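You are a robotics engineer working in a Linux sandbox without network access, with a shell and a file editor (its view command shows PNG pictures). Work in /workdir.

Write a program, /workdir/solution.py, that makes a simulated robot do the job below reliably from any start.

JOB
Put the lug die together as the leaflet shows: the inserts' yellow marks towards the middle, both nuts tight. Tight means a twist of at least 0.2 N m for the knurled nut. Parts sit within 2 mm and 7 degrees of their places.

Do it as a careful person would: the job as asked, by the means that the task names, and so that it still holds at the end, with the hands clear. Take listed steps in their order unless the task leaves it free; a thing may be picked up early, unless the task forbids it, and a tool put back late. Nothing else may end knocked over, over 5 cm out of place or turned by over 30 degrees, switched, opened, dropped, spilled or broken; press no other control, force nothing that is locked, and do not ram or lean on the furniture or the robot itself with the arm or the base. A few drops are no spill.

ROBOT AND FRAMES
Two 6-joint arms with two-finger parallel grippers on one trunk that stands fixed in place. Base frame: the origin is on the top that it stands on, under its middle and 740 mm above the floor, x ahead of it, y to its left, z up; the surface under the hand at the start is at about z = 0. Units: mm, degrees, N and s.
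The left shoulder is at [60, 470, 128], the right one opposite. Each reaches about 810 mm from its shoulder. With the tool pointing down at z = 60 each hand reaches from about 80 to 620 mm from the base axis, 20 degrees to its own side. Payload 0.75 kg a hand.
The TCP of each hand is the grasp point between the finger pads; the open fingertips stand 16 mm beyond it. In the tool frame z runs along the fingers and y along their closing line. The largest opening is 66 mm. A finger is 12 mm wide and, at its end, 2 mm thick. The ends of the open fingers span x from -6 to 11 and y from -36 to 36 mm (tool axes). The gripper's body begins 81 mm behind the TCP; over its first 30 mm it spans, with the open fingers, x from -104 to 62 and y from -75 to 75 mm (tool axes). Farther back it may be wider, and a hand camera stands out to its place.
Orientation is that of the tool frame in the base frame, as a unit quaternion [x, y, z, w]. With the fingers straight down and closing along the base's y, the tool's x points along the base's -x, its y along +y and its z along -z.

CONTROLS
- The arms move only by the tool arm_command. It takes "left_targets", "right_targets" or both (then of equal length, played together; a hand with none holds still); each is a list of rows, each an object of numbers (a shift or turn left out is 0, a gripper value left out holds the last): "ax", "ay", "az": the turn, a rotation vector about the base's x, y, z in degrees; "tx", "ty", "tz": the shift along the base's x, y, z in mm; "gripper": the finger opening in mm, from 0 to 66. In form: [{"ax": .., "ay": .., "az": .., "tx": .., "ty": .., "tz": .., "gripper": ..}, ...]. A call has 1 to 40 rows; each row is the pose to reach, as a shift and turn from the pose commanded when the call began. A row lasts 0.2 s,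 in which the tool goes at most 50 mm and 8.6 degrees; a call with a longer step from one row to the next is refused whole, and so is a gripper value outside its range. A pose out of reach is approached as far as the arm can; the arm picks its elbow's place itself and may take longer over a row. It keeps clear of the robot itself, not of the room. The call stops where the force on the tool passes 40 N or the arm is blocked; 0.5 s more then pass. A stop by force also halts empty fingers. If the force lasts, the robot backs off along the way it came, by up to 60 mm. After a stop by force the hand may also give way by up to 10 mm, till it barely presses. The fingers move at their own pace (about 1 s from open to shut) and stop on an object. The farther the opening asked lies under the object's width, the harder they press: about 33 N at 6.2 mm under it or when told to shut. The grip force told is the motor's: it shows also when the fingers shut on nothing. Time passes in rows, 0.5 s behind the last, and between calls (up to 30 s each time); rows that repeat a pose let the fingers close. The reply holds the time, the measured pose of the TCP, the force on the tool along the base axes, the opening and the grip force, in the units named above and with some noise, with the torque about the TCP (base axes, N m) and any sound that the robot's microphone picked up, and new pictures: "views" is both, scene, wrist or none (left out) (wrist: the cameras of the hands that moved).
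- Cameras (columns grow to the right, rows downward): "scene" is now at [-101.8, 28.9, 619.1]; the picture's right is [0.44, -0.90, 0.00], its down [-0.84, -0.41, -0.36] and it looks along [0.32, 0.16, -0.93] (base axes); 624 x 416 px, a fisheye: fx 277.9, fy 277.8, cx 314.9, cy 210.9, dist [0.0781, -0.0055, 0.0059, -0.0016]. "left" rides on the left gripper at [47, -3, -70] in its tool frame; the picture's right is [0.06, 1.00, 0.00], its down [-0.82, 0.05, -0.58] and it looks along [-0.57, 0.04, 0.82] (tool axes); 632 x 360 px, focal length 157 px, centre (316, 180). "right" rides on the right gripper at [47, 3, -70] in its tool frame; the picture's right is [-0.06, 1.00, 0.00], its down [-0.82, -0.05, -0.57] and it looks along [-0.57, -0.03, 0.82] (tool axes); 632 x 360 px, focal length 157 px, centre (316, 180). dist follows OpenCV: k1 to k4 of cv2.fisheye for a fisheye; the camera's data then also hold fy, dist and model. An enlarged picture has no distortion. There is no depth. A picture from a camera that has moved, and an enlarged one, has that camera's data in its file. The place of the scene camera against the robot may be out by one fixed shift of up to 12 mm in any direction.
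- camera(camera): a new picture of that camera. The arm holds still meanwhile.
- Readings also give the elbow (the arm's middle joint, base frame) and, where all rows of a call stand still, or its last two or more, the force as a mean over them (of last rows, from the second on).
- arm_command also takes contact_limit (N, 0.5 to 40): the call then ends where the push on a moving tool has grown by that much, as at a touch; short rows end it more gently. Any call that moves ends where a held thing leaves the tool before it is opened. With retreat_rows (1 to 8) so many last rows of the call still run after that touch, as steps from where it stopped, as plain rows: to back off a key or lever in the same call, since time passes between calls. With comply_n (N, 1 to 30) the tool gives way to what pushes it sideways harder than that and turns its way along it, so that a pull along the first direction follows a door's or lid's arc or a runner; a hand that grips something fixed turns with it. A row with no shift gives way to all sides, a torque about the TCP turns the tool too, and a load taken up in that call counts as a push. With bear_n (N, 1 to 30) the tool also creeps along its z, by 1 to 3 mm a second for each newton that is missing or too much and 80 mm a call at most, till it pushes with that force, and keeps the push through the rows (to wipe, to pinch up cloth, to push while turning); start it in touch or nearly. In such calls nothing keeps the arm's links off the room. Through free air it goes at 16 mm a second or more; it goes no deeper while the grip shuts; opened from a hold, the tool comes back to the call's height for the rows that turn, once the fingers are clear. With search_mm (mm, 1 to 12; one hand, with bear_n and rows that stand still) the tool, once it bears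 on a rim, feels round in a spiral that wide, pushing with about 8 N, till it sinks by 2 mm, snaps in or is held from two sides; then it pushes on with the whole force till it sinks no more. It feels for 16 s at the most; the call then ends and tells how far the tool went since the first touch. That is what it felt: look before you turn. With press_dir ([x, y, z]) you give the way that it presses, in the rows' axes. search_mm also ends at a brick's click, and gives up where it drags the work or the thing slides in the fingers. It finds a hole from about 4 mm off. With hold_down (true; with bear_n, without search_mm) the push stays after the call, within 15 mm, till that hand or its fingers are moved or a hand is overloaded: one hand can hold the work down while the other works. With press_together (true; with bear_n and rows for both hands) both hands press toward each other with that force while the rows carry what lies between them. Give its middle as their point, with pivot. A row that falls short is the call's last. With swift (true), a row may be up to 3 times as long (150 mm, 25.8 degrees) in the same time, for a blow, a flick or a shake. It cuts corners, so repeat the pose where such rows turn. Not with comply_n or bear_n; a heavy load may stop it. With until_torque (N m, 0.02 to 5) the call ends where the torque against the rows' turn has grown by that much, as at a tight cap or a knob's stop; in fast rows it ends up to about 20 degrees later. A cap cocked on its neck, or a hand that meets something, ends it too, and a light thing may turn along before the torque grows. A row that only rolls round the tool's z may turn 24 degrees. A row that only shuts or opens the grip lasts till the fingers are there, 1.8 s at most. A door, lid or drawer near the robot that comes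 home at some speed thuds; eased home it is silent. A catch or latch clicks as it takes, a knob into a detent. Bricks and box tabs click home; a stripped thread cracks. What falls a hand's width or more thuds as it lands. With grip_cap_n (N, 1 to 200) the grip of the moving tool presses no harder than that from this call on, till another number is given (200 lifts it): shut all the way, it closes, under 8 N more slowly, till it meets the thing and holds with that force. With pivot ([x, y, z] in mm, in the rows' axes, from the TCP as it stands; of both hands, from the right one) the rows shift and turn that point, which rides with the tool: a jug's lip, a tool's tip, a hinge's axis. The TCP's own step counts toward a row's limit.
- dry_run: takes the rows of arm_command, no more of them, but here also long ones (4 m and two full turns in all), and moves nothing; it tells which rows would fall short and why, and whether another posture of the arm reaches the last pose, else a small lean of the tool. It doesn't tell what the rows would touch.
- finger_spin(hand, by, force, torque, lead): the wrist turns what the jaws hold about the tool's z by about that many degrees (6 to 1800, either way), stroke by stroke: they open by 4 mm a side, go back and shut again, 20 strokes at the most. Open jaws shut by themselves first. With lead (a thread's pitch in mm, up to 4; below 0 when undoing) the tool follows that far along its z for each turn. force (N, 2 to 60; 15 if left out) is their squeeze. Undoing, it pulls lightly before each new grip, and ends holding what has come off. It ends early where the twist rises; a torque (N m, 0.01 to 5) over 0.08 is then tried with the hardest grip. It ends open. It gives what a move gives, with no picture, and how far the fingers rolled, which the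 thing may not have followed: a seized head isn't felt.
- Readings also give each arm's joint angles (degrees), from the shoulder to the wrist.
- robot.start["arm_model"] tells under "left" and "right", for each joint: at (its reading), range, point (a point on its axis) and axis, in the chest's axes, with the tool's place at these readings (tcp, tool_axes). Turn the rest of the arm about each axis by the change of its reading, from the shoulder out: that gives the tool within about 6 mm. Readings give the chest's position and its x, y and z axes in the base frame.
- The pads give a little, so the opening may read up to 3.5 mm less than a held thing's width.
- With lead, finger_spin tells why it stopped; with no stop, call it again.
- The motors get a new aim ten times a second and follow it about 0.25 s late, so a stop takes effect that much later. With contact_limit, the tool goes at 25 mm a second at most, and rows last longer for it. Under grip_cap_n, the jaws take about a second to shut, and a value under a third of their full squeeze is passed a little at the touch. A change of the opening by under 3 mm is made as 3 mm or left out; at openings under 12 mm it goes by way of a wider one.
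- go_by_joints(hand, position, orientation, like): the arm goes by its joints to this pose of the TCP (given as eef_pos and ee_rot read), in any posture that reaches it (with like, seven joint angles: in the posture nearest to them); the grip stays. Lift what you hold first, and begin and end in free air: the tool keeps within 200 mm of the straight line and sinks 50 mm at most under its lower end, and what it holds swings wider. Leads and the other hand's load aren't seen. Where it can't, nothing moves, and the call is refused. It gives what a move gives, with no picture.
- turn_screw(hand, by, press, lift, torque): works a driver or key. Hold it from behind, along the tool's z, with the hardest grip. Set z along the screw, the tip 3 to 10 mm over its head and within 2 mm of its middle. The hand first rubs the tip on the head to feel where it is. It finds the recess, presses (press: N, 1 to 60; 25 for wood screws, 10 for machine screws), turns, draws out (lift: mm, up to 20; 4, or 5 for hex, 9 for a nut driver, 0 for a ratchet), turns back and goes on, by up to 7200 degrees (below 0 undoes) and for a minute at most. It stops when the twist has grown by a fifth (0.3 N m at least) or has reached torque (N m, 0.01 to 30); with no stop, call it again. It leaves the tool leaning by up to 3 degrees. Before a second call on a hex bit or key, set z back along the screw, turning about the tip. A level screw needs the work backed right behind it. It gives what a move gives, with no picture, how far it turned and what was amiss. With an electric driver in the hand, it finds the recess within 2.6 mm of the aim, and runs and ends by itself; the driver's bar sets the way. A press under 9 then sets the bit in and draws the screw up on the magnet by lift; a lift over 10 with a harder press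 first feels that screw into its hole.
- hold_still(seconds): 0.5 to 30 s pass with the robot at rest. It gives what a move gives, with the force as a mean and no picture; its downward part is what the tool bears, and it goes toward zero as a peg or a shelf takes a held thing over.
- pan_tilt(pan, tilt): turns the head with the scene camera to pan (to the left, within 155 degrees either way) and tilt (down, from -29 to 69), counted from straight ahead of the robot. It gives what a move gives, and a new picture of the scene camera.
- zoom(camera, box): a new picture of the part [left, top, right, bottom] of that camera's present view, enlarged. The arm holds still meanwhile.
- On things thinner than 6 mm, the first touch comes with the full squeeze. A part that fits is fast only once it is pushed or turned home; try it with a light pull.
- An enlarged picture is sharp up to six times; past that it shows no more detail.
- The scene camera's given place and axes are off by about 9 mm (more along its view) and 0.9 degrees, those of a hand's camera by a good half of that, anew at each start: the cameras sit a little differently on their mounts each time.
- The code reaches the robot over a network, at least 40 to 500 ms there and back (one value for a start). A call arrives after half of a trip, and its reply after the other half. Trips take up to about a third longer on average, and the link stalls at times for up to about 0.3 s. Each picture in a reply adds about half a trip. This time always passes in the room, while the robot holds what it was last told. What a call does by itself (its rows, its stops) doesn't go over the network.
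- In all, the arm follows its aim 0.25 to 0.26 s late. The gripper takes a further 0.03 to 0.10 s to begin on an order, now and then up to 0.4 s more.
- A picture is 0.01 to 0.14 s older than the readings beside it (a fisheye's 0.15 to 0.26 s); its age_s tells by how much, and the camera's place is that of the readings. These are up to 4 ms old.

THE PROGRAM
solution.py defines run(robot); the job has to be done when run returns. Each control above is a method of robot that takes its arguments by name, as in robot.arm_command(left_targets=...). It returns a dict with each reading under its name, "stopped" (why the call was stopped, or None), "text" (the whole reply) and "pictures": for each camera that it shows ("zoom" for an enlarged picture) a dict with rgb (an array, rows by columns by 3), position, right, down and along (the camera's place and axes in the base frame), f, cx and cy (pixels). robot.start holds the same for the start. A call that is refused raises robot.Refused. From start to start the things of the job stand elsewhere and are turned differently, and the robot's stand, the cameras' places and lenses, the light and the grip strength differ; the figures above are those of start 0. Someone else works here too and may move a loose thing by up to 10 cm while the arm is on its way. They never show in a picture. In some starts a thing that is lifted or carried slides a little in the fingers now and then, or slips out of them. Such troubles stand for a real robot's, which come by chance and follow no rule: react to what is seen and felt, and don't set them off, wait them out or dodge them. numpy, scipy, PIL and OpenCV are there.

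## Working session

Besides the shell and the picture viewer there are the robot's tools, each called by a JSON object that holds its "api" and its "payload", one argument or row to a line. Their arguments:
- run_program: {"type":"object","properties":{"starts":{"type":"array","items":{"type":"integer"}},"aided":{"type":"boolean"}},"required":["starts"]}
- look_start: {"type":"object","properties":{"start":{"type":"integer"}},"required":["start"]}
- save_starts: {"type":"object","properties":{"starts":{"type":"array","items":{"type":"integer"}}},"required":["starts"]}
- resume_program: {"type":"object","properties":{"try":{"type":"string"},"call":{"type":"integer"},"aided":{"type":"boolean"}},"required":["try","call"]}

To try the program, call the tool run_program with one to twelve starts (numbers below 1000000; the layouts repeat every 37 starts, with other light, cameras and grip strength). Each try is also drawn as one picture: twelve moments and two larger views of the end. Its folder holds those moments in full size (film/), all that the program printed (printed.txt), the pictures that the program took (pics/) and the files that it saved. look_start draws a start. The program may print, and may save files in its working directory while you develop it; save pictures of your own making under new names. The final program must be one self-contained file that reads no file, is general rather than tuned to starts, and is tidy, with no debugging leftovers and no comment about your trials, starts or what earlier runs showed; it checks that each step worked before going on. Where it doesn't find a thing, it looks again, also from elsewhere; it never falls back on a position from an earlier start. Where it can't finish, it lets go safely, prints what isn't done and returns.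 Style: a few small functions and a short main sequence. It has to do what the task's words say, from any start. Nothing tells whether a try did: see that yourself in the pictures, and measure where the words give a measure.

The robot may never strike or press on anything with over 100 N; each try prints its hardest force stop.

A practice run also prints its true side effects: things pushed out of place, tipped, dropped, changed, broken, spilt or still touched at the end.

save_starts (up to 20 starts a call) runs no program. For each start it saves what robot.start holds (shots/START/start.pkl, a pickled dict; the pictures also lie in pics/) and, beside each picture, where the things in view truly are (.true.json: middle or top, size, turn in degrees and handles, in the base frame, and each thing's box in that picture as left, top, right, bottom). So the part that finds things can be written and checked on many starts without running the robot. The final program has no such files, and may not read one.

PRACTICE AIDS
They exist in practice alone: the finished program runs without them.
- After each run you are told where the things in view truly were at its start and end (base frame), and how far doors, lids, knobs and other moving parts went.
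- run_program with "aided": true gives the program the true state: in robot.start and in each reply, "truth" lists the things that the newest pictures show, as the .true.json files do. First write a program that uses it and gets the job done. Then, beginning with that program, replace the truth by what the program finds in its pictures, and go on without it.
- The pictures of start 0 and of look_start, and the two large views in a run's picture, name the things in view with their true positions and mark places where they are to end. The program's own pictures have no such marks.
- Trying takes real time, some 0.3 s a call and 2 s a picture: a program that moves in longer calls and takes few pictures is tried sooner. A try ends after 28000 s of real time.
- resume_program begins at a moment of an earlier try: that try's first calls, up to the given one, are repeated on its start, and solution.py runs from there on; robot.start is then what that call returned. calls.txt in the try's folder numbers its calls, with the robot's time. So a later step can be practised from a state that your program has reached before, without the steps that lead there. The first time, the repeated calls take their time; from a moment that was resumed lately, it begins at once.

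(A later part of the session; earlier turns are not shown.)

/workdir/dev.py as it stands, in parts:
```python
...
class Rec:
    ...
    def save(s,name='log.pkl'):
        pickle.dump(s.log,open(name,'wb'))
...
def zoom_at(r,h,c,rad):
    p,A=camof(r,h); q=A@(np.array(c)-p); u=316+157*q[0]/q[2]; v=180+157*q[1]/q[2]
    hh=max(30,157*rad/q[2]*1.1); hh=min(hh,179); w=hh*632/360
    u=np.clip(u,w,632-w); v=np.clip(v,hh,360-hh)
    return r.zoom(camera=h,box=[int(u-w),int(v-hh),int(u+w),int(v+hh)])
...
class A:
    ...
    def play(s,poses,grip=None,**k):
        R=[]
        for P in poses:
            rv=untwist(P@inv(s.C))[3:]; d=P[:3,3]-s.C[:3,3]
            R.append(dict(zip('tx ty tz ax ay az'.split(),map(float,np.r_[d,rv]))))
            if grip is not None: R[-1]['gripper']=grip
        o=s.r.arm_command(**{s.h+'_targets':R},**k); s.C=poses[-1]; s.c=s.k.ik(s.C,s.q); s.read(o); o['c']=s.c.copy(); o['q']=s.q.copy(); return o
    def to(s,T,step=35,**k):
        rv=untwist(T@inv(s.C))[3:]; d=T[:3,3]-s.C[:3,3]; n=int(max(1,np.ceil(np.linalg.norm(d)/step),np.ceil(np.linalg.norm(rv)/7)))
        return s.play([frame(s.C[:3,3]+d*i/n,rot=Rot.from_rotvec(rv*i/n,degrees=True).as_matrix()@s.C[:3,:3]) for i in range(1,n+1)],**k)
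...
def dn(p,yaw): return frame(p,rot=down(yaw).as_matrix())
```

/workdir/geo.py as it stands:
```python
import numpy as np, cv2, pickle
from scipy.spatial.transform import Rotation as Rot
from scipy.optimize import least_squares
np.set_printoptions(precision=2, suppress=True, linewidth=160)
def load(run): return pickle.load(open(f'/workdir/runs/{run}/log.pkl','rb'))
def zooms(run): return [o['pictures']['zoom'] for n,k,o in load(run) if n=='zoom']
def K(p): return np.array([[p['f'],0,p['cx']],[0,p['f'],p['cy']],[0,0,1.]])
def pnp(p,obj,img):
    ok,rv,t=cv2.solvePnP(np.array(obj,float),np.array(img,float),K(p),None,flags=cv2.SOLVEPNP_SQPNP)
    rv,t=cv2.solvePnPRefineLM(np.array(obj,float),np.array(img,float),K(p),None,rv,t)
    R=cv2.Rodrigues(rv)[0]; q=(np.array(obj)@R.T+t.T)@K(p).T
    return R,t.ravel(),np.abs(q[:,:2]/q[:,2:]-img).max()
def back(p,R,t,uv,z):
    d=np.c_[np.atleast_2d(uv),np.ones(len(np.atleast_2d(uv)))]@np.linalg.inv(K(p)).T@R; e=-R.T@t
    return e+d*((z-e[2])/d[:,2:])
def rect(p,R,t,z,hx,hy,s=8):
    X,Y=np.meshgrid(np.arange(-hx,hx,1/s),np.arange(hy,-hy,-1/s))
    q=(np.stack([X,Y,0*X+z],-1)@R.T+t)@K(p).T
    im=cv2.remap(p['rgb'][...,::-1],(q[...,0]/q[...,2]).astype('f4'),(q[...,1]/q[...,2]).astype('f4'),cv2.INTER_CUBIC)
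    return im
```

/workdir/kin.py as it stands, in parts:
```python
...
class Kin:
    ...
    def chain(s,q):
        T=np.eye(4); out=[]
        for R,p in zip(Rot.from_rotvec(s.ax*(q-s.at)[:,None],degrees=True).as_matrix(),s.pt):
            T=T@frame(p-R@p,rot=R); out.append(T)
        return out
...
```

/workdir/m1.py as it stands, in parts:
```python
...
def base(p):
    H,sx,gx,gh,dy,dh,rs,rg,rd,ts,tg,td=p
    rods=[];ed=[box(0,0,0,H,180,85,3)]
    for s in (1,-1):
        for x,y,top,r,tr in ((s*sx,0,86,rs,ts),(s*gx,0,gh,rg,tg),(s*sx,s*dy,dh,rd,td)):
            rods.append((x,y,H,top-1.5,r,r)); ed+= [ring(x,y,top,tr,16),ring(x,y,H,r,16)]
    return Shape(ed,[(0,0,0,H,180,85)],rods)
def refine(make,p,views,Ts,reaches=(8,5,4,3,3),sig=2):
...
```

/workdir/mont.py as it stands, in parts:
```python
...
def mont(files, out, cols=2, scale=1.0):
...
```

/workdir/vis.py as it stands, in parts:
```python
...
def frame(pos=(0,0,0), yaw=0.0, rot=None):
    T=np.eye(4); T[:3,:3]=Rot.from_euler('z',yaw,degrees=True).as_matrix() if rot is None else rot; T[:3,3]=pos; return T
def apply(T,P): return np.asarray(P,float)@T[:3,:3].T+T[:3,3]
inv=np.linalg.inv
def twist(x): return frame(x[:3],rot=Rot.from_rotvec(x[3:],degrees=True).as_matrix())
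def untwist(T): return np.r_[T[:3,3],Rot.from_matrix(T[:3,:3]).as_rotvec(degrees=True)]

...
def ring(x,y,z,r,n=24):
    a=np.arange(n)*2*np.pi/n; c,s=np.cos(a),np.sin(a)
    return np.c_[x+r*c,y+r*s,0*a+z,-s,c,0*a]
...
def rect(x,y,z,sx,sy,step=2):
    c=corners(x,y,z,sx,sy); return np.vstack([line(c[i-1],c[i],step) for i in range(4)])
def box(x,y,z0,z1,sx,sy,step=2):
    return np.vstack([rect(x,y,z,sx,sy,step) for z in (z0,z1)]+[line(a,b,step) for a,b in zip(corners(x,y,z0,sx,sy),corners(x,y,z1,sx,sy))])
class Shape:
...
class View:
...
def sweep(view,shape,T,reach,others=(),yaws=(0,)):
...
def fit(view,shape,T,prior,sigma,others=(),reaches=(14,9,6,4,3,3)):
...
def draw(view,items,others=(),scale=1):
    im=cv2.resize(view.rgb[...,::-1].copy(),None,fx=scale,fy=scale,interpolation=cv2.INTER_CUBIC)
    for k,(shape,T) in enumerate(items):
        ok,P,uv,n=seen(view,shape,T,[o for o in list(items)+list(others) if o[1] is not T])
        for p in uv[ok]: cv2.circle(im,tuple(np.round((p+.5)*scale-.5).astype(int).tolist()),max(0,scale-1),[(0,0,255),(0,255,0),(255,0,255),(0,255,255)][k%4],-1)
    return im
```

```bash
cd /workdir; cat > m4.py <<'EOF'
from geo import *; from vis import *; from mont import mont; from m1 import refine, base
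import vis
def line_fixed(a,b,step):
    a,b=np.array(a,float),np.array(b,float); L=np.linalg.norm(b-a); n=10 if abs(a[2]-b[2])>.01 else 24
    return np.c_[a+np.outer((np.arange(n)+.5)/n,b-a),np.tile((b-a)/L,(n,1))]
vis.line=line_fixed
Z=zooms('004_start0'); S=zooms('002_start0')
def solid(sx,sy,h,extra,blocks=None,rods=()): return Shape([box(0,0,0,h,sx,sy)]+extra,blocks or [(0,0,0,h,sx,sy)],rods)
def rail(p): return solid(22,56,34,[ring(0,0,34,p[0]),ring(0,p[1],34,p[2]),ring(0,-p[1],34,p[2])])
def eject(p): return solid(100,50,10,[ring(i*p[0],0,10,p[1]) for i in (1,-1)]+[ring(i*p[2],j*p[3],10,p[4]) for i in (1,-1) for j in (1,-1)])
def holder(p):
    sx,r,px,py,fl,hx,hy,hr=p
    return solid(150,54,14,[ring(i*sx,0,14,r) for i in (1,-1)]+[rect(0,0,14,px,py),rect(0,0,fl,px,py)]+[ring(i*hx,j*hy,fl,hr) for i in (1,-1) for j in (1,-1)],
      [(0,0,0,fl,150,54)]+[(i*(75+px/2)/2,0,0,14,75-px/2,54) for i in (1,-1)]+[(0,i*(27+py/2)/2,0,14,150,27-py/2) for i in (1,-1)])
def insert(p):
    a,r,b,r2,fl,cy,cx,cl,yx,yy,yw,yl=p
    return Shape([box(0,0,0,16,32,41),ring(0,a,16,r),ring(0,-a,fl,r),ring(0,b,fl,r2),rect(0,cy,16,cx,cl),rect(yx,yy,16,yw,yl)],[(0,0,0,fl-.3,32,41)])
def runner(p): return solid(20,41,16,[ring(0,0,16,p[0])])
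def stand(p):
    ex,ey,dx,r,cx,cy,cr,hx,hy,hr,top,pr,tr,ctop,ccr=p
    E=[ring(ex+i*dx,ey,14,r) for i in range(4)]+[ring(cx+i*dx,cy,14,cr) for i in range(2)]+[ring(hx,hy,14,hr)]+[ring(ex+i*dx,ey,top,tr) for i in range(4)]
    return solid(135,75,14,E,None,[(ex+i*dx,ey,14,top-1,pr,pr) for i in range(4)]+[(cx+i*dx,cy,14,ctop-1,ccr,ccr) for i in range(2)])
def rest(p):
    sx,sy,h,d,R,r,pt,pr=p
    return Shape([box(0,0,0,h,sx,sy)]+[ring(i*d,0,z,q,40) for i in (1,-1) for z,q in ((16,R),(16,r),(pt,pr))],[(0,0,0,h,sx,sy)],[(i*d,0,14.2,16,R,R) for i in (1,-1)])
jobs=dict(rail=(rail,[4.5,18,3],[(Z[21],396,303,27),(S[7],396,303,27),(S[8],105,20,-118)]),
 eject=(eject,[40.8,3.6,26.6,13.1,4.6],[(Z[24],270,154,155),(Z[25],270,154,155),(S[7],270,154,155)]),
 holder=(holder,[63,4.5,86,42,6,26.6,13.1,2.7],[(Z[12],402,-91,112),(Z[13],402,-91,112),(S[0],402,-91,112)]),
 insert=(insert,[13.1,2.7,4.4,3,13,-3.9,12,29,12,9,6.3,12.3],[(Z[22],290,274,-6),(Z[23],290,274,-6),(S[7],290,274,-6),(S[7],211,307,-34)]),
 runner=(runner,[4.5],[(Z[26],26,202,173),(S[8],26,202,173)]),
 stand=(stand,[-49.5,20,33,4.5,-49.5,-20,3,45,-20,4.5,57,2,1.3,29,2.5],[(Z[15],235.5,-256,-92),(Z[16],235.5,-256,-92),(Z[17],235.5,-256,-92),(S[6],235.5,-256,-92)]),
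 rest=(rest,[100,34,4,25,8.5,4.3,16.5,3],[(Z[14],359.5,-304,-105),(S[6],359.5,-304,-105)]))
import sys
ims=[]
Tb=pickle.load(open('baseT.pkl','rb'))
for name in sys.argv[1:]:
    make,p,obs=jobs[name]; V=[];Ts=[]
    for z,x,y,a in obs:
        v=View(z); T0=frame((x,y,0),a); scene=z['position'][2]>500
        if not scene and z['position'][1]<0: T0=T0@frame(yaw=-6)
        T=sweep(v,make(p),T0,30,yaws=(-4,-2,0,2,4)); T,q,sd=fit(v,make(p),T,T0,[20,20,20]+[1 if scene else 4]*3,reaches=(25,20,14,9,6,4,3,3)); V.append(v); Ts.append(T); print(name,untwist(inv(T0)@T),round(q,2),sd)
    p,Ts=refine(make,p,V,Ts,reaches=(12,8,5,4,3,3),sig=3); print(name,p)
    ims+=[draw(v,[(make(p),T)]) for v,T in zip(V,Ts) if v.rgb.shape[0]<400][:2]
mont(ims,'v/a.png',2)
EOF
time python3 m4.py rail eject holder insert runner stand rest
```

```text
Traceback (most recent call last):
  File "/workdir/m4.py", line 7, in <module>
    Z=zooms('004_start0'); S=zooms('002_start0')
                             ~~~~~^^^^^^^^^^^^^^
  File "/workdir/geo.py", line 6, in zooms
    def zooms(run): return [o['pictures']['zoom'] for n,k,o in load(run) if n=='zoom']
                                                               ~~~~^^^^^
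  File "/workdir/geo.py", line 5, in load
    def load(run): return pickle.load(open(f'/workdir/runs/{run}/log.pkl','rb'))
                                      ~~~~^^^^^^^^^^^^^^^^^^^^^^^^^^^^^^^^^^^^^
FileNotFoundError: [Errno 2] No such file or directory: '/workdir/runs/002_start0/log.pkl'

real	0m0.397s
user	0m0.532s
sys	0m0.047s
```

```bash
cd /workdir; cat >> geo.py <<'EOF'
import glob, json
def zooms(run):
    out=[]
    for f in sorted(glob.glob(f'/workdir/runs/{run}/pics/*zoom.png')):
        p=json.load(open(f[:-3]+'json')); p['rgb']=cv2.imread(f)[...,::-1].copy(); out.append(p)
    return out
EOF
time python3 m4.py rail eject holder insert runner stand rest
```

```text
rail [-2.94 -8.64  4.74 -1.67 -0.28  1.68] 0.86 [0.12 0.25 0.21 0.53 0.25 0.22]
rail [13.96 -8.44  0.31  0.26 -0.54 -0.16] 1.0 [2.64 0.32 2.79 0.56 0.64 0.64]
rail [-1.5  11.9  -0.59 -0.26  0.32 -0.29] 0.96 [0.42 0.88 2.58 0.48 0.46 0.33]
rail [ 4.39 18.28  2.91]
eject [ 1.13 13.73  5.24  2.11  1.09  2.42] 0.81 [0.13 0.16 0.37 1.02 0.57 0.19]
eject [5.48 9.23 4.14 2.19 1.72 2.44] 0.79 [0.08 0.1  0.17 0.54 0.42 0.13]
eject [-12.02  -1.12   4.13  -0.4    0.13   0.19] 0.97 [1.12 1.   2.25 0.62 0.51 0.27]
eject [40.53  3.29 26.46 12.99  4.39]
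holder [-12.47 -10.19   4.68  -1.76  -0.03  -0.55] 0.2 [2.14 2.57 2.84 0.9  0.82 0.69]
holder [-7.67  8.39 -0.06  4.46 -0.88 -0.51] 0.86 [0.08 0.15 0.32 0.95 0.53 0.16]
holder [-5.53 -5.12  8.49 -0.47 -0.33 -0.08] 0.88 [1.93 2.59 3.64 0.7  0.63 0.47]
holder [62.81  4.02 86.44 43.97  6.52 26.56 13.05  2.69]
insert [ -0.07 -11.76   3.28  -6.39  -7.18   2.24] 0.7 [0.07 0.25 0.22 1.07 0.31 0.15]
insert [-5.64 -6.79  3.4  -3.73 -3.81  2.6 ] 0.8 [0.2  0.16 0.24 0.4  0.74 0.17]
insert [12.91 -0.89  2.96  0.14 -0.24 -0.04] 0.9 [2.13 1.62 3.36 0.65 0.69 0.47]
insert [12.1   6.4   1.27  0.28  0.01 -0.2 ] 0.85 [0.84 2.81 4.02 0.68 0.76 0.44]
insert [13.39  2.59  4.49  2.86 12.84 -3.75 11.85 29.68 11.79  9.3   6.2  12.45]
runner [16.46 11.46  0.13 10.36 -2.31  2.06] 0.79 [0.1  0.09 0.32 0.43 0.47 0.23]
runner [-10.     2.7    6.13  -0.47   0.11  -0.34] 0.94 [0.69 1.1  3.7  0.77 0.75 0.52]
runner [4.37]
stand [ 9.23 -8.68 -0.67 -4.79 -0.74 -1.21] 0.79 [0.11 0.17 0.24 0.25 0.18 0.17]
stand [ 6.81 -9.22  1.23 -4.25 -1.14 -1.21] 0.9 [0.16 0.12 0.34 0.19 0.22 0.12]
stand [ 12.79 -10.36  -0.89  -4.52  -1.3   -0.91] 0.83 [0.11 0.16 0.32 0.3  0.22 0.15]
stand [ 4.61 10.33  1.81  0.09  0.08 -0.02] 0.88 [0.57 0.71 1.14 0.32 0.23 0.17]
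stand [-50.01  19.98  33.     4.61 -49.99 -20.     2.92  29.89  81.58  17.92  57.14   2.04   1.33  28.99   2.22]
rest [ 6.96  0.45 -2.29  3.23  0.14 -1.76] 0.61 [0.08 0.15 0.21 0.43 0.3  0.16]
rest [ 3.01 12.59  0.8   0.13  0.03 -0.61] 0.75 [0.79 2.04 2.25 0.88 0.49 0.48]Traceback (most recent call last):
  File "/workdir/m4.py", line 42, in <module>
    p,Ts=refine(make,p,V,Ts,reaches=(12,8,5,4,3,3),sig=3); print(name,p)
         ~~~~~~^^^^^^^^^^^^^^^^^^^^^^^^^^^^^^^^^^^^^^^^^^
  File "/workdir/m1.py", line 24, in refine
    x=least_squares(res,np.r_[p,np.zeros(6*len(Ts))],loss='cauchy',f_scale=max(.7,reach/4),max_nfev=6).x
      ~~~~~~~~~~~~~^^^^^^^^^^^^^^^^^^^^^^^^^^^^^^^^^^^^^^^^^^^^^^^^^^^^^^^^^^^^^^^^^^^^^^^^^^^^^^^^^^^
    return func(*args, **kwargs)
    result = trf(vector_fun.fun, vector_fun.jac, x0, f0, J0, lb, ub, ftol, xtol,
                 gtol, max_nfev, x_scale, loss_function, tr_solver,
                 tr_options.copy(), verbose, callback=callback_wrapped)
    return trf_no_bounds(
        fun, jac, x0, f0, J0, ftol, xtol, gtol, max_nfev, x_scale,
        loss_function, tr_solver, tr_options, verbose, callback=callback)
    f_new = fun(x_new)
    self._update_fun()
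    ~~~~~~~~~~~~~~~~^^
    self.f = self.fun_wrapped(xp_copy(self.x))
             ~~~~~~~~~~~~~~~~^^^^^^^^^^^^^^^^^
    return np.atleast_1d(self.fun(x))
                         ~~~~~~~~^^^
    return self.f(x, *self.args, **self.kwargs)
           ~~~~~~^^^^^^^^^^^^^^^^^^^^^^^^^^^^^^
  File "/workdir/m1.py", line 19, in res
    r.append(np.nan_to_num(((v.project(apply(U,E[ok,:3]))-uv)*n).sum(1)*np.sqrt(w)))
                                               ~^^^^^^^
IndexError: boolean index did not match indexed array along axis 0; size of axis is 568 but size of corresponding boolean axis is 512

real	0m7.781s
user	0m12.980s
sys	0m0.232s
```

View /workdir/v/a.png

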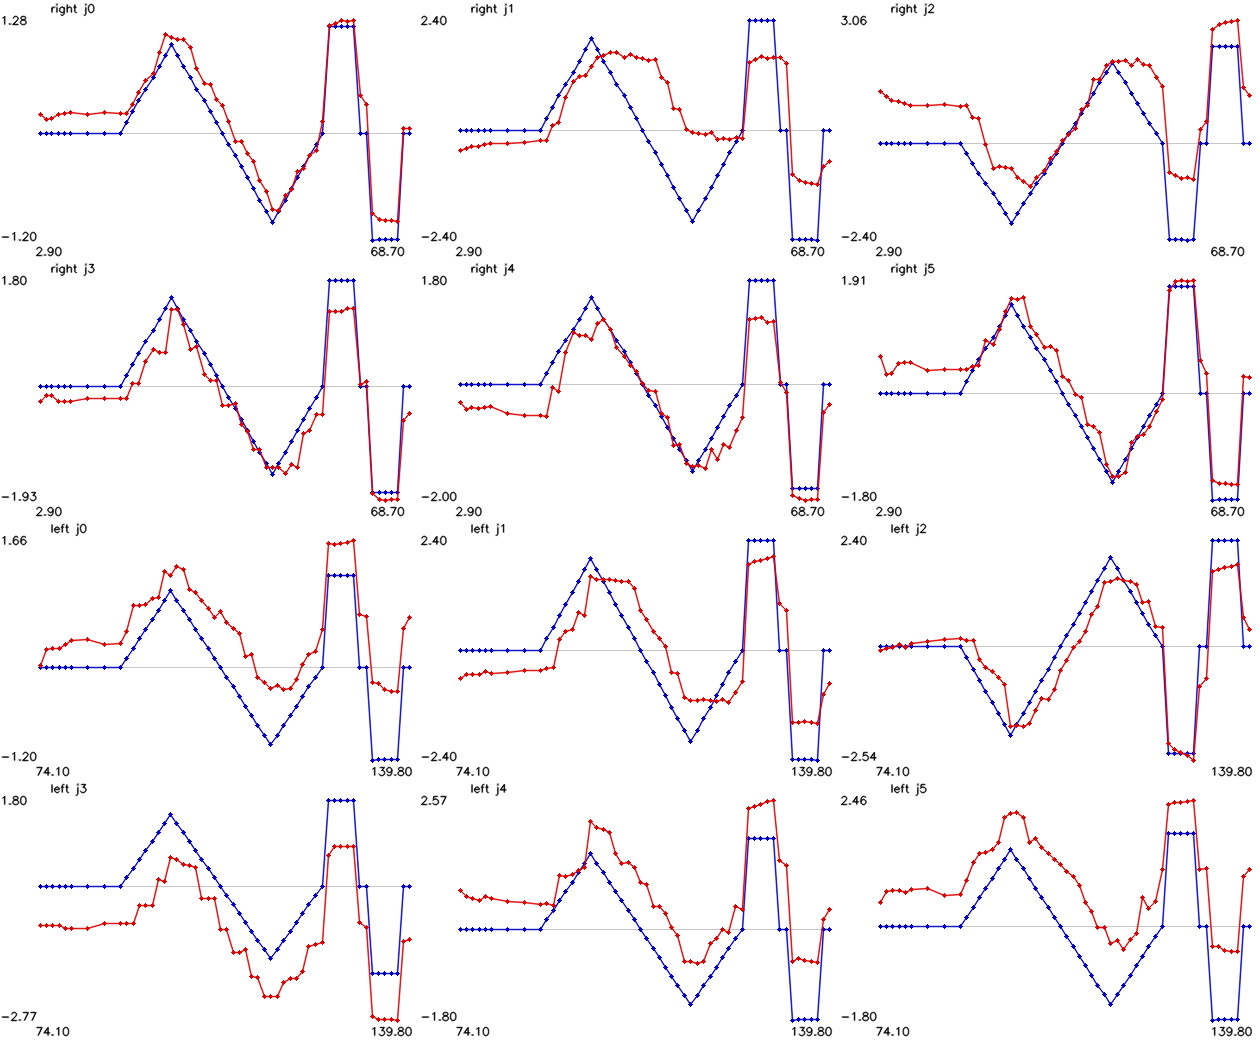

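```bash
cd /workdir; cat > solution.py <<'EOF'
import sys, os
sys.path.insert(0,'/workdir')
from dev import *
def run(robot):
    r=Rec(robot); rng=np.random.default_rng(1)
    b=[t for t in robot.start['truth'] if t['name']=='die base'][0]; B=np.array(b['centre'])
    arms={h:A(r,h) for h in ('left','right')}
    for h,s in (('left',1),('right',-1)): arms[h].to(dn((300,s*400,260),0))
    for h,s in (('left',1),('right',-1)):
        a=arms[h]; sh=np.array([60,s*470]); n=0
        for g in (66,40,20,0,66):
            a.play([a.C]*5,grip=g); r.zoom(camera=h,box=[216,115,416,229])
        while n<22:
            p=np.array([rng.uniform(100,390),B[1]+s*rng.uniform(-20,330 if n%2 else 100),rng.uniform(120,200)])
            d=p[:2]-sh; az=np.degrees(np.arctan2(d[1],d[0])); yaw=az+rng.uniform(-140,140)
            if not 230<np.linalg.norm(d)<560 or np.hypot(*p[:2])<170: continue
            T=dn(p,yaw); q=apply(inv(T),B)-(47,0,-70); u=q[1]/(q@(-.57,0,.82)); v=(q@(-.82,0,-.57))/(q@(-.57,0,.82))
            if q@(-.57,0,.82)<0 or abs(u)>1.4 or not -.85<v<-.2: continue
            n+=1
            y0=np.degrees(np.arctan2(-a.C[1,0],-a.C[0,0])); d0=a.C[:2,3]-sh; az0=np.degrees(np.arctan2(d0[1],d0[0])); y0=az0+(y0-az0+180)%360-180
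            a.to(dn((a.C[:3,3]+p)/2,(y0+yaw)/2)); a.to(T); o=a.play([T]*2); zoom_at(r,h,B,125)
        a.to(dn((300,s*400,260),0))
    r.save()
EOF
```

```text
(no output)
```

{"api": "run_program", "payload": {
  "starts": [0,1,2,4],
  "aided": true
}}

```text
start 0: the program ran to its end; ended at 340 s after 200 calls; force stops 0; side effects: none; picture: runs/006_start0/film.png
truly, at the start (base frame, mm): die base middle [222.0, -64.0, 43.0], turned 106.0 degrees; spacer rail middle [396.0, 303.0, 17.0], turned 27.0 degrees; spacer rail middle [105.0, 20.0, 17.0], turned -118.0 degrees; ejector plate middle [270.0, 154.0, 5.0], turned 155.0 degrees; ejector pin middle [257.0, -207.0, 32.0], turned -92.0 degrees; ejector pin middle [256.0, -240.0, 32.0], turned -92.0 degrees; return spring middle [100.0, -193.0, 12.0], turned -45.0 degrees; return spring middle [316.0, -187.0, 12.0], turned 5.0 degrees; holder plate middle [402.0, -91.0, 7.0], turned 112.0 degrees; runner block middle [26.0, 202.0, 8.0], turned 173.0 degrees; cavity insert middle [211.0, 307.0, 8.0], turned -34.0 degrees; cavity insert middle [290.0, 274.0, 8.0], turned -6.0 degrees; sprue cone middle [65.0, -290.0, 15.0], turned -135.0 degrees; washer middle [366.0, -280.0, 15.0], turned -105.0 degrees; washer middle [353.0, -328.0, 15.0], turned -105.0 degrees; knurled nut middle [404.0, 178.0, 11.0], turned 163.0 degrees
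truly, at the end (base frame, mm): die base middle [222.0, -64.0, 43.0], turned 106.0 degrees; spacer rail middle [396.0, 303.0, 17.0], turned 27.0 degrees; spacer rail middle [105.0, 20.0, 17.0], turned -118.0 degrees; ejector plate middle [270.0, 154.0, 5.0], turned 155.0 degrees; ejector pin middle [257.0, -207.0, 32.0], turned -92.0 degrees; ejector pin middle [256.0, -240.0, 32.0], turned -92.0 degrees; ejector pin middle [255.0, -273.0, 32.0], turned -92.0 degrees; ejector pin middle [254.0, -306.0, 32.0], turned -92.0 degrees; return spring middle [100.0, -193.0, 12.0], turned -45.0 degrees; return spring middle [316.0, -187.0, 12.0], turned 5.0 degrees; holder plate middle [402.0, -91.0, 7.0], turned 112.0 degrees; runner block middle [26.0, 202.0, 8.0], turned 173.0 degrees; cavity insert middle [211.0, 307.0, 8.0], turned -34.0 degrees; cavity insert middle [290.0, 274.0, 8.0], turned -6.0 degrees; core pin middle [217.0, -205.0, 17.0], turned -92.0 degrees; core pin middle [216.0, -238.0, 17.0], turned -92.0 degrees

start 1: the program ran to its end; ended at 307 s after 200 calls; force stops 0; side effects: none; picture: runs/006_start1/film.png
truly, at the start (base frame, mm): die base middle [283.0, 34.0, 43.0], turned -87.0 degrees; spacer rail middle [352.0, 225.0, 17.0], turned -77.0 degrees; spacer rail middle [151.0, 138.0, 17.0], turned -108.0 degrees; ejector plate middle [188.0, 332.0, 5.0], turned 22.0 degrees; return spring middle [33.0, -272.0, 12.0], turned 67.0 degrees; return spring middle [342.0, -160.0, 12.0], turned -45.0 degrees; holder plate middle [406.0, -55.0, 7.0], turned -91.0 degrees; runner block middle [419.0, 76.0, 8.0], turned 26.0 degrees; cavity insert middle [255.0, 200.0, 8.0], turned -170.0 degrees; cavity insert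 middle [434.0, 371.0, 8.0], turned 106.0 degrees; sprue cone middle [344.0, -225.0, 15.0], turned 145.0 degrees; washer middle [238.0, -256.0, 15.0], turned -90.0 degrees; washer middle [238.0, -306.0, 15.0], turned -90.0 degrees; knurled nut middle [223.0, -169.0, 11.0], turned -108.0 degrees; knurled nut middle [362.0, -384.0, 11.0], turned -75.0 degrees; washer rest middle [238.0, -281.0, 8.0], turned -90.0 degrees
truly, at the end (base frame, mm): die base middle [283.0, 34.0, 43.0], turned -87.0 degrees; spacer rail middle [352.0, 225.0, 17.0], turned -77.0 degrees; spacer rail middle [151.0, 138.0, 17.0], turned -108.0 degrees; ejector plate middle [188.0, 332.0, 5.0], turned 22.0 degrees; return spring middle [33.0, -272.0, 12.0], turned 67.0 degrees; return spring middle [342.0, -160.0, 12.0], turned -45.0 degrees; holder plate middle [406.0, -55.0, 7.0], turned -91.0 degrees; runner block middle [419.0, 76.0, 8.0], turned 26.0 degrees; cavity insert middle [255.0, 200.0, 8.0], turned -170.0 degrees; cavity insert middle [434.0, 371.0, 8.0], turned 106.0 degrees; sprue cone middle [344.0, -225.0, 15.0], turned 145.0 degrees; washer middle [238.0, -256.0, 15.0], turned -90.0 degrees; washer middle [238.0, -306.0, 15.0], turned -90.0 degrees; knurled nut middle [223.0, -169.0, 11.0], turned -108.0 degrees; knurled nut middle [362.0, -384.0, 11.0], turned -75.0 degrees; washer rest middle [238.0, -281.0, 8.0], turned -90.0 degrees

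start 2: the program ran to its end; ended at 270 s after 200 calls; force stops 0; side effects: none; picture: runs/006_start2/film.png
truly, at the start (base frame, mm): die base middle [229.0, -40.0, 43.0], turned -90.0 degrees; spacer rail middle [415.0, 134.0, 17.0], turned -75.0 degrees; spacer rail middle [321.0, 309.0, 17.0], turned 141.0 degrees; ejector plate middle [284.0, 183.0, 5.0], turned -169.0 degrees; ejector pin middle [254.0, -185.0, 32.0], turned -100.0 degrees; ejector pin middle [249.0, -218.0, 32.0], turned -100.0 degrees; ejector pin middle [243.0, -250.0, 32.0], turned -100.0 degrees; ejector pin middle [238.0, -283.0, 32.0], turned -100.0 degrees; return spring middle [143.0, -271.0, 12.0], turned -121.0 degrees; return spring middle [448.0, -335.0, 12.0], turned -31.0 degrees; holder plate middle [332.0, 18.0, 7.0], turned 88.0 degrees; runner block middle [423.0, 214.0, 8.0], turned 134.0 degrees; cavity insert middle [118.0, 12.0, 8.0], turned 89.0 degrees; cavity insert middle [406.0, 288.0, 8.0], turned -83.0 degrees; sprue cone middle [425.0, -287.0, 15.0], turned -53.0 degrees; washer middle [327.0, -189.0, 15.0], turned -95.0 degrees
truly, at the end (base frame, mm): die base middle [229.0, -40.0, 43.0], turned -90.0 degrees; spacer rail middle [415.0, 134.0, 17.0], turned -75.0 degrees; spacer rail middle [321.0, 309.0, 17.0], turned 141.0 degrees; ejector plate middle [284.0, 183.0, 5.0], turned -169.0 degrees; ejector pin middle [254.0, -185.0, 32.0], turned -100.0 degrees; ejector pin middle [249.0, -218.0, 32.0], turned -100.0 degrees; ejector pin middle [243.0, -250.0, 32.0], turned -100.0 degrees; ejector pin middle [238.0, -283.0, 32.0], turned -100.0 degrees; return spring middle [143.0, -271.0, 12.0], turned -121.0 degrees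; return spring middle [448.0, -335.0, 12.0], turned -31.0 degrees; holder plate middle [332.0, 18.0, 7.0], turned 88.0 degrees; runner block middle [423.0, 214.0, 8.0], turned 134.0 degrees; cavity insert middle [118.0, 12.0, 8.0], turned 89.0 degrees; cavity insert middle [406.0, 288.0, 8.0], turned -83.0 degrees; core pin middle [215.0, -178.0, 17.0], turned -100.0 degrees; core pin middle [209.0, -211.0, 17.0], turned -100.0 degrees

start 4: the program ran to its end; ended at 328 s after 200 calls; force stops 0; side effects: none; picture: runs/006_start4/film.png
truly, at the start (base frame, mm): die base middle [220.0, 13.0, 43.0], turned -81.0 degrees; spacer rail middle [306.0, 216.0, 17.0], turned 59.0 degrees; spacer rail middle [248.0, 359.0, 17.0], turned -153.0 degrees; ejector plate middle [349.0, 81.0, 5.0], turned 171.0 degrees; ejector pin middle [166.0, -231.0, 32.0], turned -73.0 degrees; ejector pin middle [176.0, -263.0, 32.0], turned -73.0 degrees; ejector pin middle [186.0, -294.0, 32.0], turned -73.0 degrees; ejector pin middle [196.0, -326.0, 32.0], turned -73.0 degrees; return spring middle [281.0, -136.0, 12.0], turned -18.0 degrees; return spring middle [520.0, -245.0, 12.0], turned -20.0 degrees; holder plate middle [413.0, 386.0, 7.0], turned 22.0 degrees; runner block middle [228.0, 270.0, 8.0], turned 119.0 degrees; cavity insert middle [178.0, 166.0, 8.0], turned -68.0 degrees; cavity insert middle [542.0, 289.0, 8.0], turned 141.0 degrees; sprue cone middle [309.0, -82.0, 15.0], turned 121.0 degrees; washer middle [298.0, -238.0, 15.0], turned -103.0 degrees
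truly, at the end (base frame, mm): die base middle [220.0, 13.0, 43.0], turned -81.0 degrees; spacer rail middle [306.0, 216.0, 17.0], turned 59.0 degrees; spacer rail middle [248.0, 359.0, 17.0], turned -153.0 degrees; ejector plate middle [349.0, 81.0, 5.0], turned 171.0 degrees; ejector pin middle [166.0, -231.0, 32.0], turned -73.0 degrees; ejector pin middle [176.0, -263.0, 32.0], turned -73.0 degrees; ejector pin middle [186.0, -294.0, 32.0], turned -73.0 degrees; ejector pin middle [196.0, -326.0, 32.0], turned -73.0 degrees; return spring middle [281.0, -136.0, 12.0], turned -18.0 degrees; holder plate middle [413.0, 386.0, 7.0], turned 22.0 degrees; runner block middle [228.0, 270.0, 8.0], turned 119.0 degrees; cavity insert middle [178.0, 166.0, 8.0], turned -68.0 degrees; cavity insert middle [542.0, 289.0, 8.0], turned 141.0 degrees; sprue cone middle [309.0, -82.0, 15.0], turned 121.0 degrees; washer middle [298.0, -238.0, 15.0], turned -103.0 degrees; washer middle [287.0, -286.0, 15.0], turned -103.0 degrees
```

```bash
cd /workdir; ls -la --time-style=full-iso runs; tail -3 runs/*/printed.txt | tail -20 | cut -c1-200
```

```text
total 40
drwxr-xr-x 10 agent agent 4096 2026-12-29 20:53:28.805678105 +0000 .
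drwxr-xr-x  8 agent agent 4096 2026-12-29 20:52:40.659221850 +0000 ..
drwxr-xr-x  4 agent agent 4096 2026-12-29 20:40:59.881710100 +0000 002_start0
drwxr-xr-x  4 agent agent 4096 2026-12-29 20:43:43.381703115 +0000 003_start0
drwxr-xr-x  4 agent agent 4096 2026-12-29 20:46:47.101695267 +0000 004_start0
drwxr-xr-x  4 agent agent 4096 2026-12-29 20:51:28.253683255 +0000 005_start0
drwxr-xr-x  4 agent agent 4096 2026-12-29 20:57:24.769668025 +0000 006_start0
drwxr-xr-x  4 agent agent 4096 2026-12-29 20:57:06.133668821 +0000 006_start1
drwxr-xr-x  4 agent agent 4096 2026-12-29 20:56:42.601669826 +0000 006_start2
drwxr-xr-x  4 agent agent 4096 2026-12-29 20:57:14.385668468 +0000 006_start4tail: option used in invalid context -- 3
```

```bash
cd /workdir; cat > m5.py <<'EOF'
from geo import *; from kin import *; from m1 import base; from mont import mont
B=base([17,63,40.5,51,18,25.5,3.9,2.9,2.4,3.1,2.2,1.45])
def camT(z): return View(dict(z)).T
data={}
for s in (0,1,2,4):
    L=load(f'006_start{s}'); st=L[0][2]; b=[t for t in st['truth'] if t['name']=='die base'][0]; T0=frame(b['centre'][:2]+[0],b['yaw'])
    for h in ('left','right'):
        k=Kin(st,h); obs=[]; last=None
        for n,a,o in L:
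            if n=='arm_command' and h+'_targets' in a: last=o
            if n=='zoom' and a['camera']==h and a['box']!=[216,115,416,229]:
                v=View(o['pictures']['zoom']); v.free=cv2.erode((cv2.blur(v.rgb,(5,5)).max(2)>50).astype('u1'),np.ones((5,5)))>0
                obs.append([v,last])
        M=inv(rd(st,h)[0])@camT(st['pictures'][h])
        M=np.mean([inv(rd(l,h)[0])@v.T for v,l in obs],0); M=frame(M[:3,3],rot=Rot.from_matrix(M[:3,:3]).as_matrix())
        Q=[k.ik(v.T@inv(M),l['q']) for v,l in obs]
        x=np.zeros(6); res=[None]*len(obs)
        for it in range(3):
            for i,((v,l),q) in enumerate(zip(obs,Q)):
                v.T=k.fk(q+x)@M
                T=sweep(v,B,T0,(35,15,10)[it],yaws=((-6,-4,-2,0,2,4,6),(-2,0,2),(0,))[it]); T,qq,sd=fit(v,B,T,T0,[10,10,10,4,4,4],reaches=(25,20,14,9,6,4,3,3) if it<2 else (14,9,6,4,3,3))
                res[i]=(q,inv(T)@v.T,qq,sd)
            def r(x): return np.concatenate([untwist(C@inv(k.fk(q+x)@M)@T0)/[3,3,3,1,1,1]*(qq>.5) for q,C,qq,sd in res]+[x/5])
            x=least_squares(r,x,loss='cauchy').x
        print(s,h,x,np.array([r_[2] for r_ in res]),M[:3,3])
        data[s,h]=(k,M,T0,res,[l for v,l in obs])
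pickle.dump(data,open('cal.pkl','wb'))
EOF
time python3 m5.py
cat > m6.py <<'EOF'
from geo import *; from kin import *
data=pickle.load(open('cal.pkl','rb'))
def lever(k,q):
    C=k.chain(q); A=np.array([c[:3,:3]@a for c,a in zip(C,k.ax)]); P=np.array([apply(c,p) for c,p in zip(C,k.pt)]); U=C[-1]@k.home
    com=[(0.8,(P[1]+P[2])/2,1),(0.6,(P[2]+P[4])/2,2),(0.8,apply(U,(-10,0,-120)),5)]
    return np.array([sum(m*np.cross(A[j],c-P[j])[2]*-9.81e-3 for m,c,l in com if l>=j) for j in range(6)])
for key,(k,M,T0,res,ls) in data.items():
    good=[(q,C,sd,lever(k,q)) for q,C,qq,sd in res if qq>.6]
    def model(x,q,g): return k.fk(q+x[:6]+x[12:18]*g)@M@twist(x[6:12])
    def R(x): return np.array([untwist(C@inv(model(x,q,g))@T0@twist(np.r_[x[18:20],0,0,0,x[20]])) for q,C,sd,g in good])
    W=np.array([1/np.hypot(sd,[.3,.3,.3,.1,.1,.1]) for q,C,sd,g in good])
    for name,sg in (('off',1e-4),('sag',1)):
        pri=np.r_[[3]*6,[4]*3,[.6]*3,np.array([1e-4,1,1,3,3,1e-4])*sg,.5,.5,.5]
        x=least_squares(lambda x:np.r_[(R(x)*W).ravel(),x/pri],np.zeros(21),loss='soft_l1').x
        print(key,name,len(good),'off',x[:6],'cam',x[6:12],'sag',x[13:17],'rms',np.sqrt(np.median(R(x)**2,0))*1.48)
EOF
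python3 m6.py
```

```text
0 left [-0.85  1.41 -1.44 -1.22  2.52 -2.22] [0.8  0.84 0.87 0.88 0.87 0.86 0.82 0.87 0.96 0.9  0.84 0.76 0.88 0.79 0.86 0.9  0.89 0.8  0.87 0.87 0.88 0.76] [ 47.42  -3.01 -69.48]
0 right [ 2.43  0.13 -0.2  -3.5  -2.55 -3.33] [0.84 0.78 0.94 0.79 0.82 0.87 0.55 0.85 0.89 0.82 0.8  0.91 0.94 0.79 0.82 0.77 0.93 0.76 0.8  0.77 0.88 0.92] [ 47.21   2.77 -69.04]
1 left [-0.02 -0.06 -0.7   0.14  0.14  0.84] [0.82 0.84 0.85 0.91 0.89 0.85 0.74 0.85 0.85 0.82 0.82 0.89 0.79 0.87 0.76 0.86 0.88 0.87 0.79 0.82 0.82 0.84] [ 47.43  -2.86 -69.32]
1 right [ 1.26  1.09 -0.48 -1.79 -0.31  0.85] [0.8  0.82 0.91 0.8  0.82 0.78 0.72 0.93 0.81 0.49 0.85 0.76 0.85 0.8  0.84 0.87 0.93 0.83 0.78 0.78 0.61 0.83] [ 47.18   2.96 -68.85]
2 left [ 0.52 -1.42  1.37  3.16 -4.4   3.41] [0.89 0.43 0.4  0.91 0.89 0.94 0.92 0.92 0.85 0.89 0.91 0.91 0.88 0.89 0.9  0.88 0.91 0.86 0.93 0.84 0.91 0.68] [ 47.38  -2.72 -69.41]
2 right [-1.31  0.87 -0.42  0.39  1.59 -2.92] [0.77 0.77 0.81 0.82 0.8  0.83 0.82 0.74 0.82 0.81 0.82 0.78 0.82 0.83 0.85 0.83 0.75 0.83 0.77 0.84 0.8  0.57] [ 47.16   2.82 -69.  ]
4 left [-0.33 -0.57  0.07  1.92 -0.83 -6.2 ] [0.85 0.88 0.88 0.82 0.87 0.89 0.79 0.9  0.8  0.91 0.85 0.86 0.87 0.84 0.9  0.84 0.83 0.85 0.91 0.85 0.89 0.79] [ 47.3   -2.69 -69.23]
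4 right [ 0.12  0.62 -1.28 -0.92  1.03  2.3 ] [0.76 0.8  0.86 0.81 0.76 0.84 0.8  0.89 0.83 0.72 0.64 0.51 0.9  0.85 0.85 0.85 0.83 0.69 0.92 0.84 0.83 0.84] [ 47.14   2.72 -68.65]
(0, 'left') off 22 off [-0.57  0.4  -0.5  -1.27  2.64 -0.98] cam [ 4.29 -1.21  3.94 -0.02 -0.27 -0.21] sag [-0. -0.  0. -0.] rms [0.62 0.18 0.43 0.17 0.14 0.15]
(0, 'left') sag 22 off [-0.55  1.38  0.33 -1.23  2.52 -0.95] cam [ 4.3   0.34  1.98 -0.02 -0.22 -0.18] sag [-0.07 -0.38  0.9  -0.16] rms [0.56 0.31 0.35 0.19 0.14 0.16]
(0, 'right') off 21 off [ 2.34  0.45 -0.13 -3.53 -2.94 -4.39] cam [ 0.9   1.2  -2.03 -0.34 -0.   -0.15] sag [ 0. -0. -0.  0.] rms [0.09 0.14 0.4  0.18 0.15 0.07]
(0, 'right') sag 21 off [ 2.34  0.22  0.41 -3.53 -2.8  -4.38] cam [ 0.95  0.75 -1.26 -0.39 -0.02 -0.16] sag [ 0.03 -0.18  0.58  0.78] rms [0.09 0.12 0.28 0.18 0.16 0.05]
(1, 'left') off 22 off [ 0.17  0.01 -0.17  0.22 -0.64  0.95] cam [ 1.44  2.89 -1.98  0.12  0.39  0.16] sag [ 0. -0. -0.  0.] rms [0.3  0.25 0.29 0.27 0.27 0.08]
(1, 'left') sag 22 off [ 0.12 -0.6   0.97  0.24 -0.55  0.98] cam [ 1.68  2.05 -1.05  0.27  0.37  0.15] sag [ 0.06 -0.32 -1.7  -0.84] rms [0.27 0.2  0.32 0.23 0.28 0.06]
(1, 'right') off 21 off [ 0.58  0.56  0.22 -1.6  -0.72  0.18] cam [2.83 6.4  5.27 0.78 0.14 0.05] sag [-0.  0. -0.  0.] rms [0.13 0.25 0.4  0.17 0.18 0.07]
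(1, 'right') sag 21 off [ 0.58  0.7  -0.25 -1.61 -0.69  0.16] cam [2.85 6.27 5.34 0.81 0.14 0.06] sag [-0.02  0.13 -0.52 -0.25] rms [0.11 0.21 0.49 0.17 0.18 0.07]
(2, 'left') off 20 off [ 0.9  -0.14 -0.27  3.25 -4.14  1.9 ] cam [1.44 5.23 1.14 0.3  0.24 0.05] sag [ 0.  0. -0.  0.] rms [0.48 0.33 0.25 0.2  0.27 0.1 ]
(2, 'left') sag 20 off [ 0.83 -0.84 -0.25  3.25 -4.04  1.94] cam [1.41 4.44 2.54 0.21 0.24 0.05] sag [0.05 0.09 0.87 0.89] rms [0.44 0.35 0.37 0.18 0.33 0.1 ]
(2, 'right') off 21 off [-1.17 -0.09  0.49  0.37  1.62 -1.68] cam [-1.51  2.47  5.12 -0.03  0.32  0.17] sag [-0. -0.  0. -0.] rms [0.14 0.12 0.24 0.24 0.14 0.11]
(2, 'right') sag 21 off [-1.13  0.49 -0.29  0.38  1.54 -1.7 ] cam [-1.54  3.03  4.31  0.01  0.33  0.17] sag [-0.06  0.2  -0.17 -0.63] rms [0.2  0.19 0.26 0.22 0.14 0.11]
(4, 'left') off 22 off [-0.16 -0.25  0.01  1.83 -1.04 -5.95] cam [ 0.45  3.36 -0.38  0.04 -0.08  0.06] sag [ 0.  0. -0.  0.] rms [0.29 0.17 0.46 0.18 0.15 0.15]
(4, 'left') sag 22 off [-0.17 -0.41 -0.18  1.82 -1.16 -5.93] cam [ 0.49  3.63 -0.75  0.04 -0.09  0.06] sag [ 0.01  0.12 -0.3   0.12] rms [0.33 0.15 0.37 0.15 0.16 0.15]
(4, 'right') off 21 off [-0.03  0.27 -0.06 -0.69  0.5   1.9 ] cam [ 4.01  5.69  0.68 -0.79  0.13  0.1 ] sag [-0.  0. -0.  0.] rms [0.19 0.12 0.27 0.15 0.14 0.07]
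(4, 'right') sag 21 off [-0.02  0.49 -0.3  -0.69  0.51  1.91] cam [ 3.88  5.79  0.45 -0.76  0.15  0.12] sag [-0.02  0.05 -0.39 -0.2 ] rms [0.22 0.15 0.24 0.15 0.16 0.07]
real	0m31.345s
user	0m32.132s
sys	0m1.180s
```

```bash
cd /workdir; python3 - <<'EOF'
from geo import *; from mont import mont
ims=[]
for s in (0,1):
    L=load(f'006_start{s}')
    Z=[(a['camera'],o['pictures']['zoom'],L[i-1][2][a['camera']+'_finger_gap']) for i,(n,a,o) in enumerate(L) if n=='zoom' and a['box']==[216,115,416,229]]
    for h,z,g in Z: print(s,h,g,z['f'],z['cx'],z['cy'])
    for i in ((0,5,7,8) if s==0 else (0,5)):
        ims.append((255*(Z[i][1]['rgb'][...,::-1]/255.)**.55).astype('u1'))
mont(ims,'v/a.png',2)
EOF
```

```text
0 left 65.9 495.6 316.0 205.3
0 left 40.2 495.6 316.0 205.3
0 left 19.9 495.6 316.0 205.3
0 left 0.0 495.6 316.0 205.3
0 left 65.9 495.6 316.0 205.3
0 right 65.9 495.6 316.0 205.3
0 right 40.2 495.6 316.0 205.3
0 right 19.9 495.6 316.0 205.3
0 right 0.0 495.6 316.0 205.3
0 right 65.5 495.6 316.0 205.3
1 left 66.0 495.6 316.0 205.3
1 left 40.0 495.6 316.0 205.3
1 left 20.0 495.6 316.0 205.3
1 left 0.0 495.6 316.0 205.3
1 left 66.0 495.6 316.0 205.3
1 right 66.0 495.6 316.0 205.3
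1 right 40.0 495.6 316.0 205.3
1 right 20.0 495.6 316.0 205.3
1 right 0.0 495.6 316.0 205.3
1 right 66.0 495.6 316.0 205.3
```

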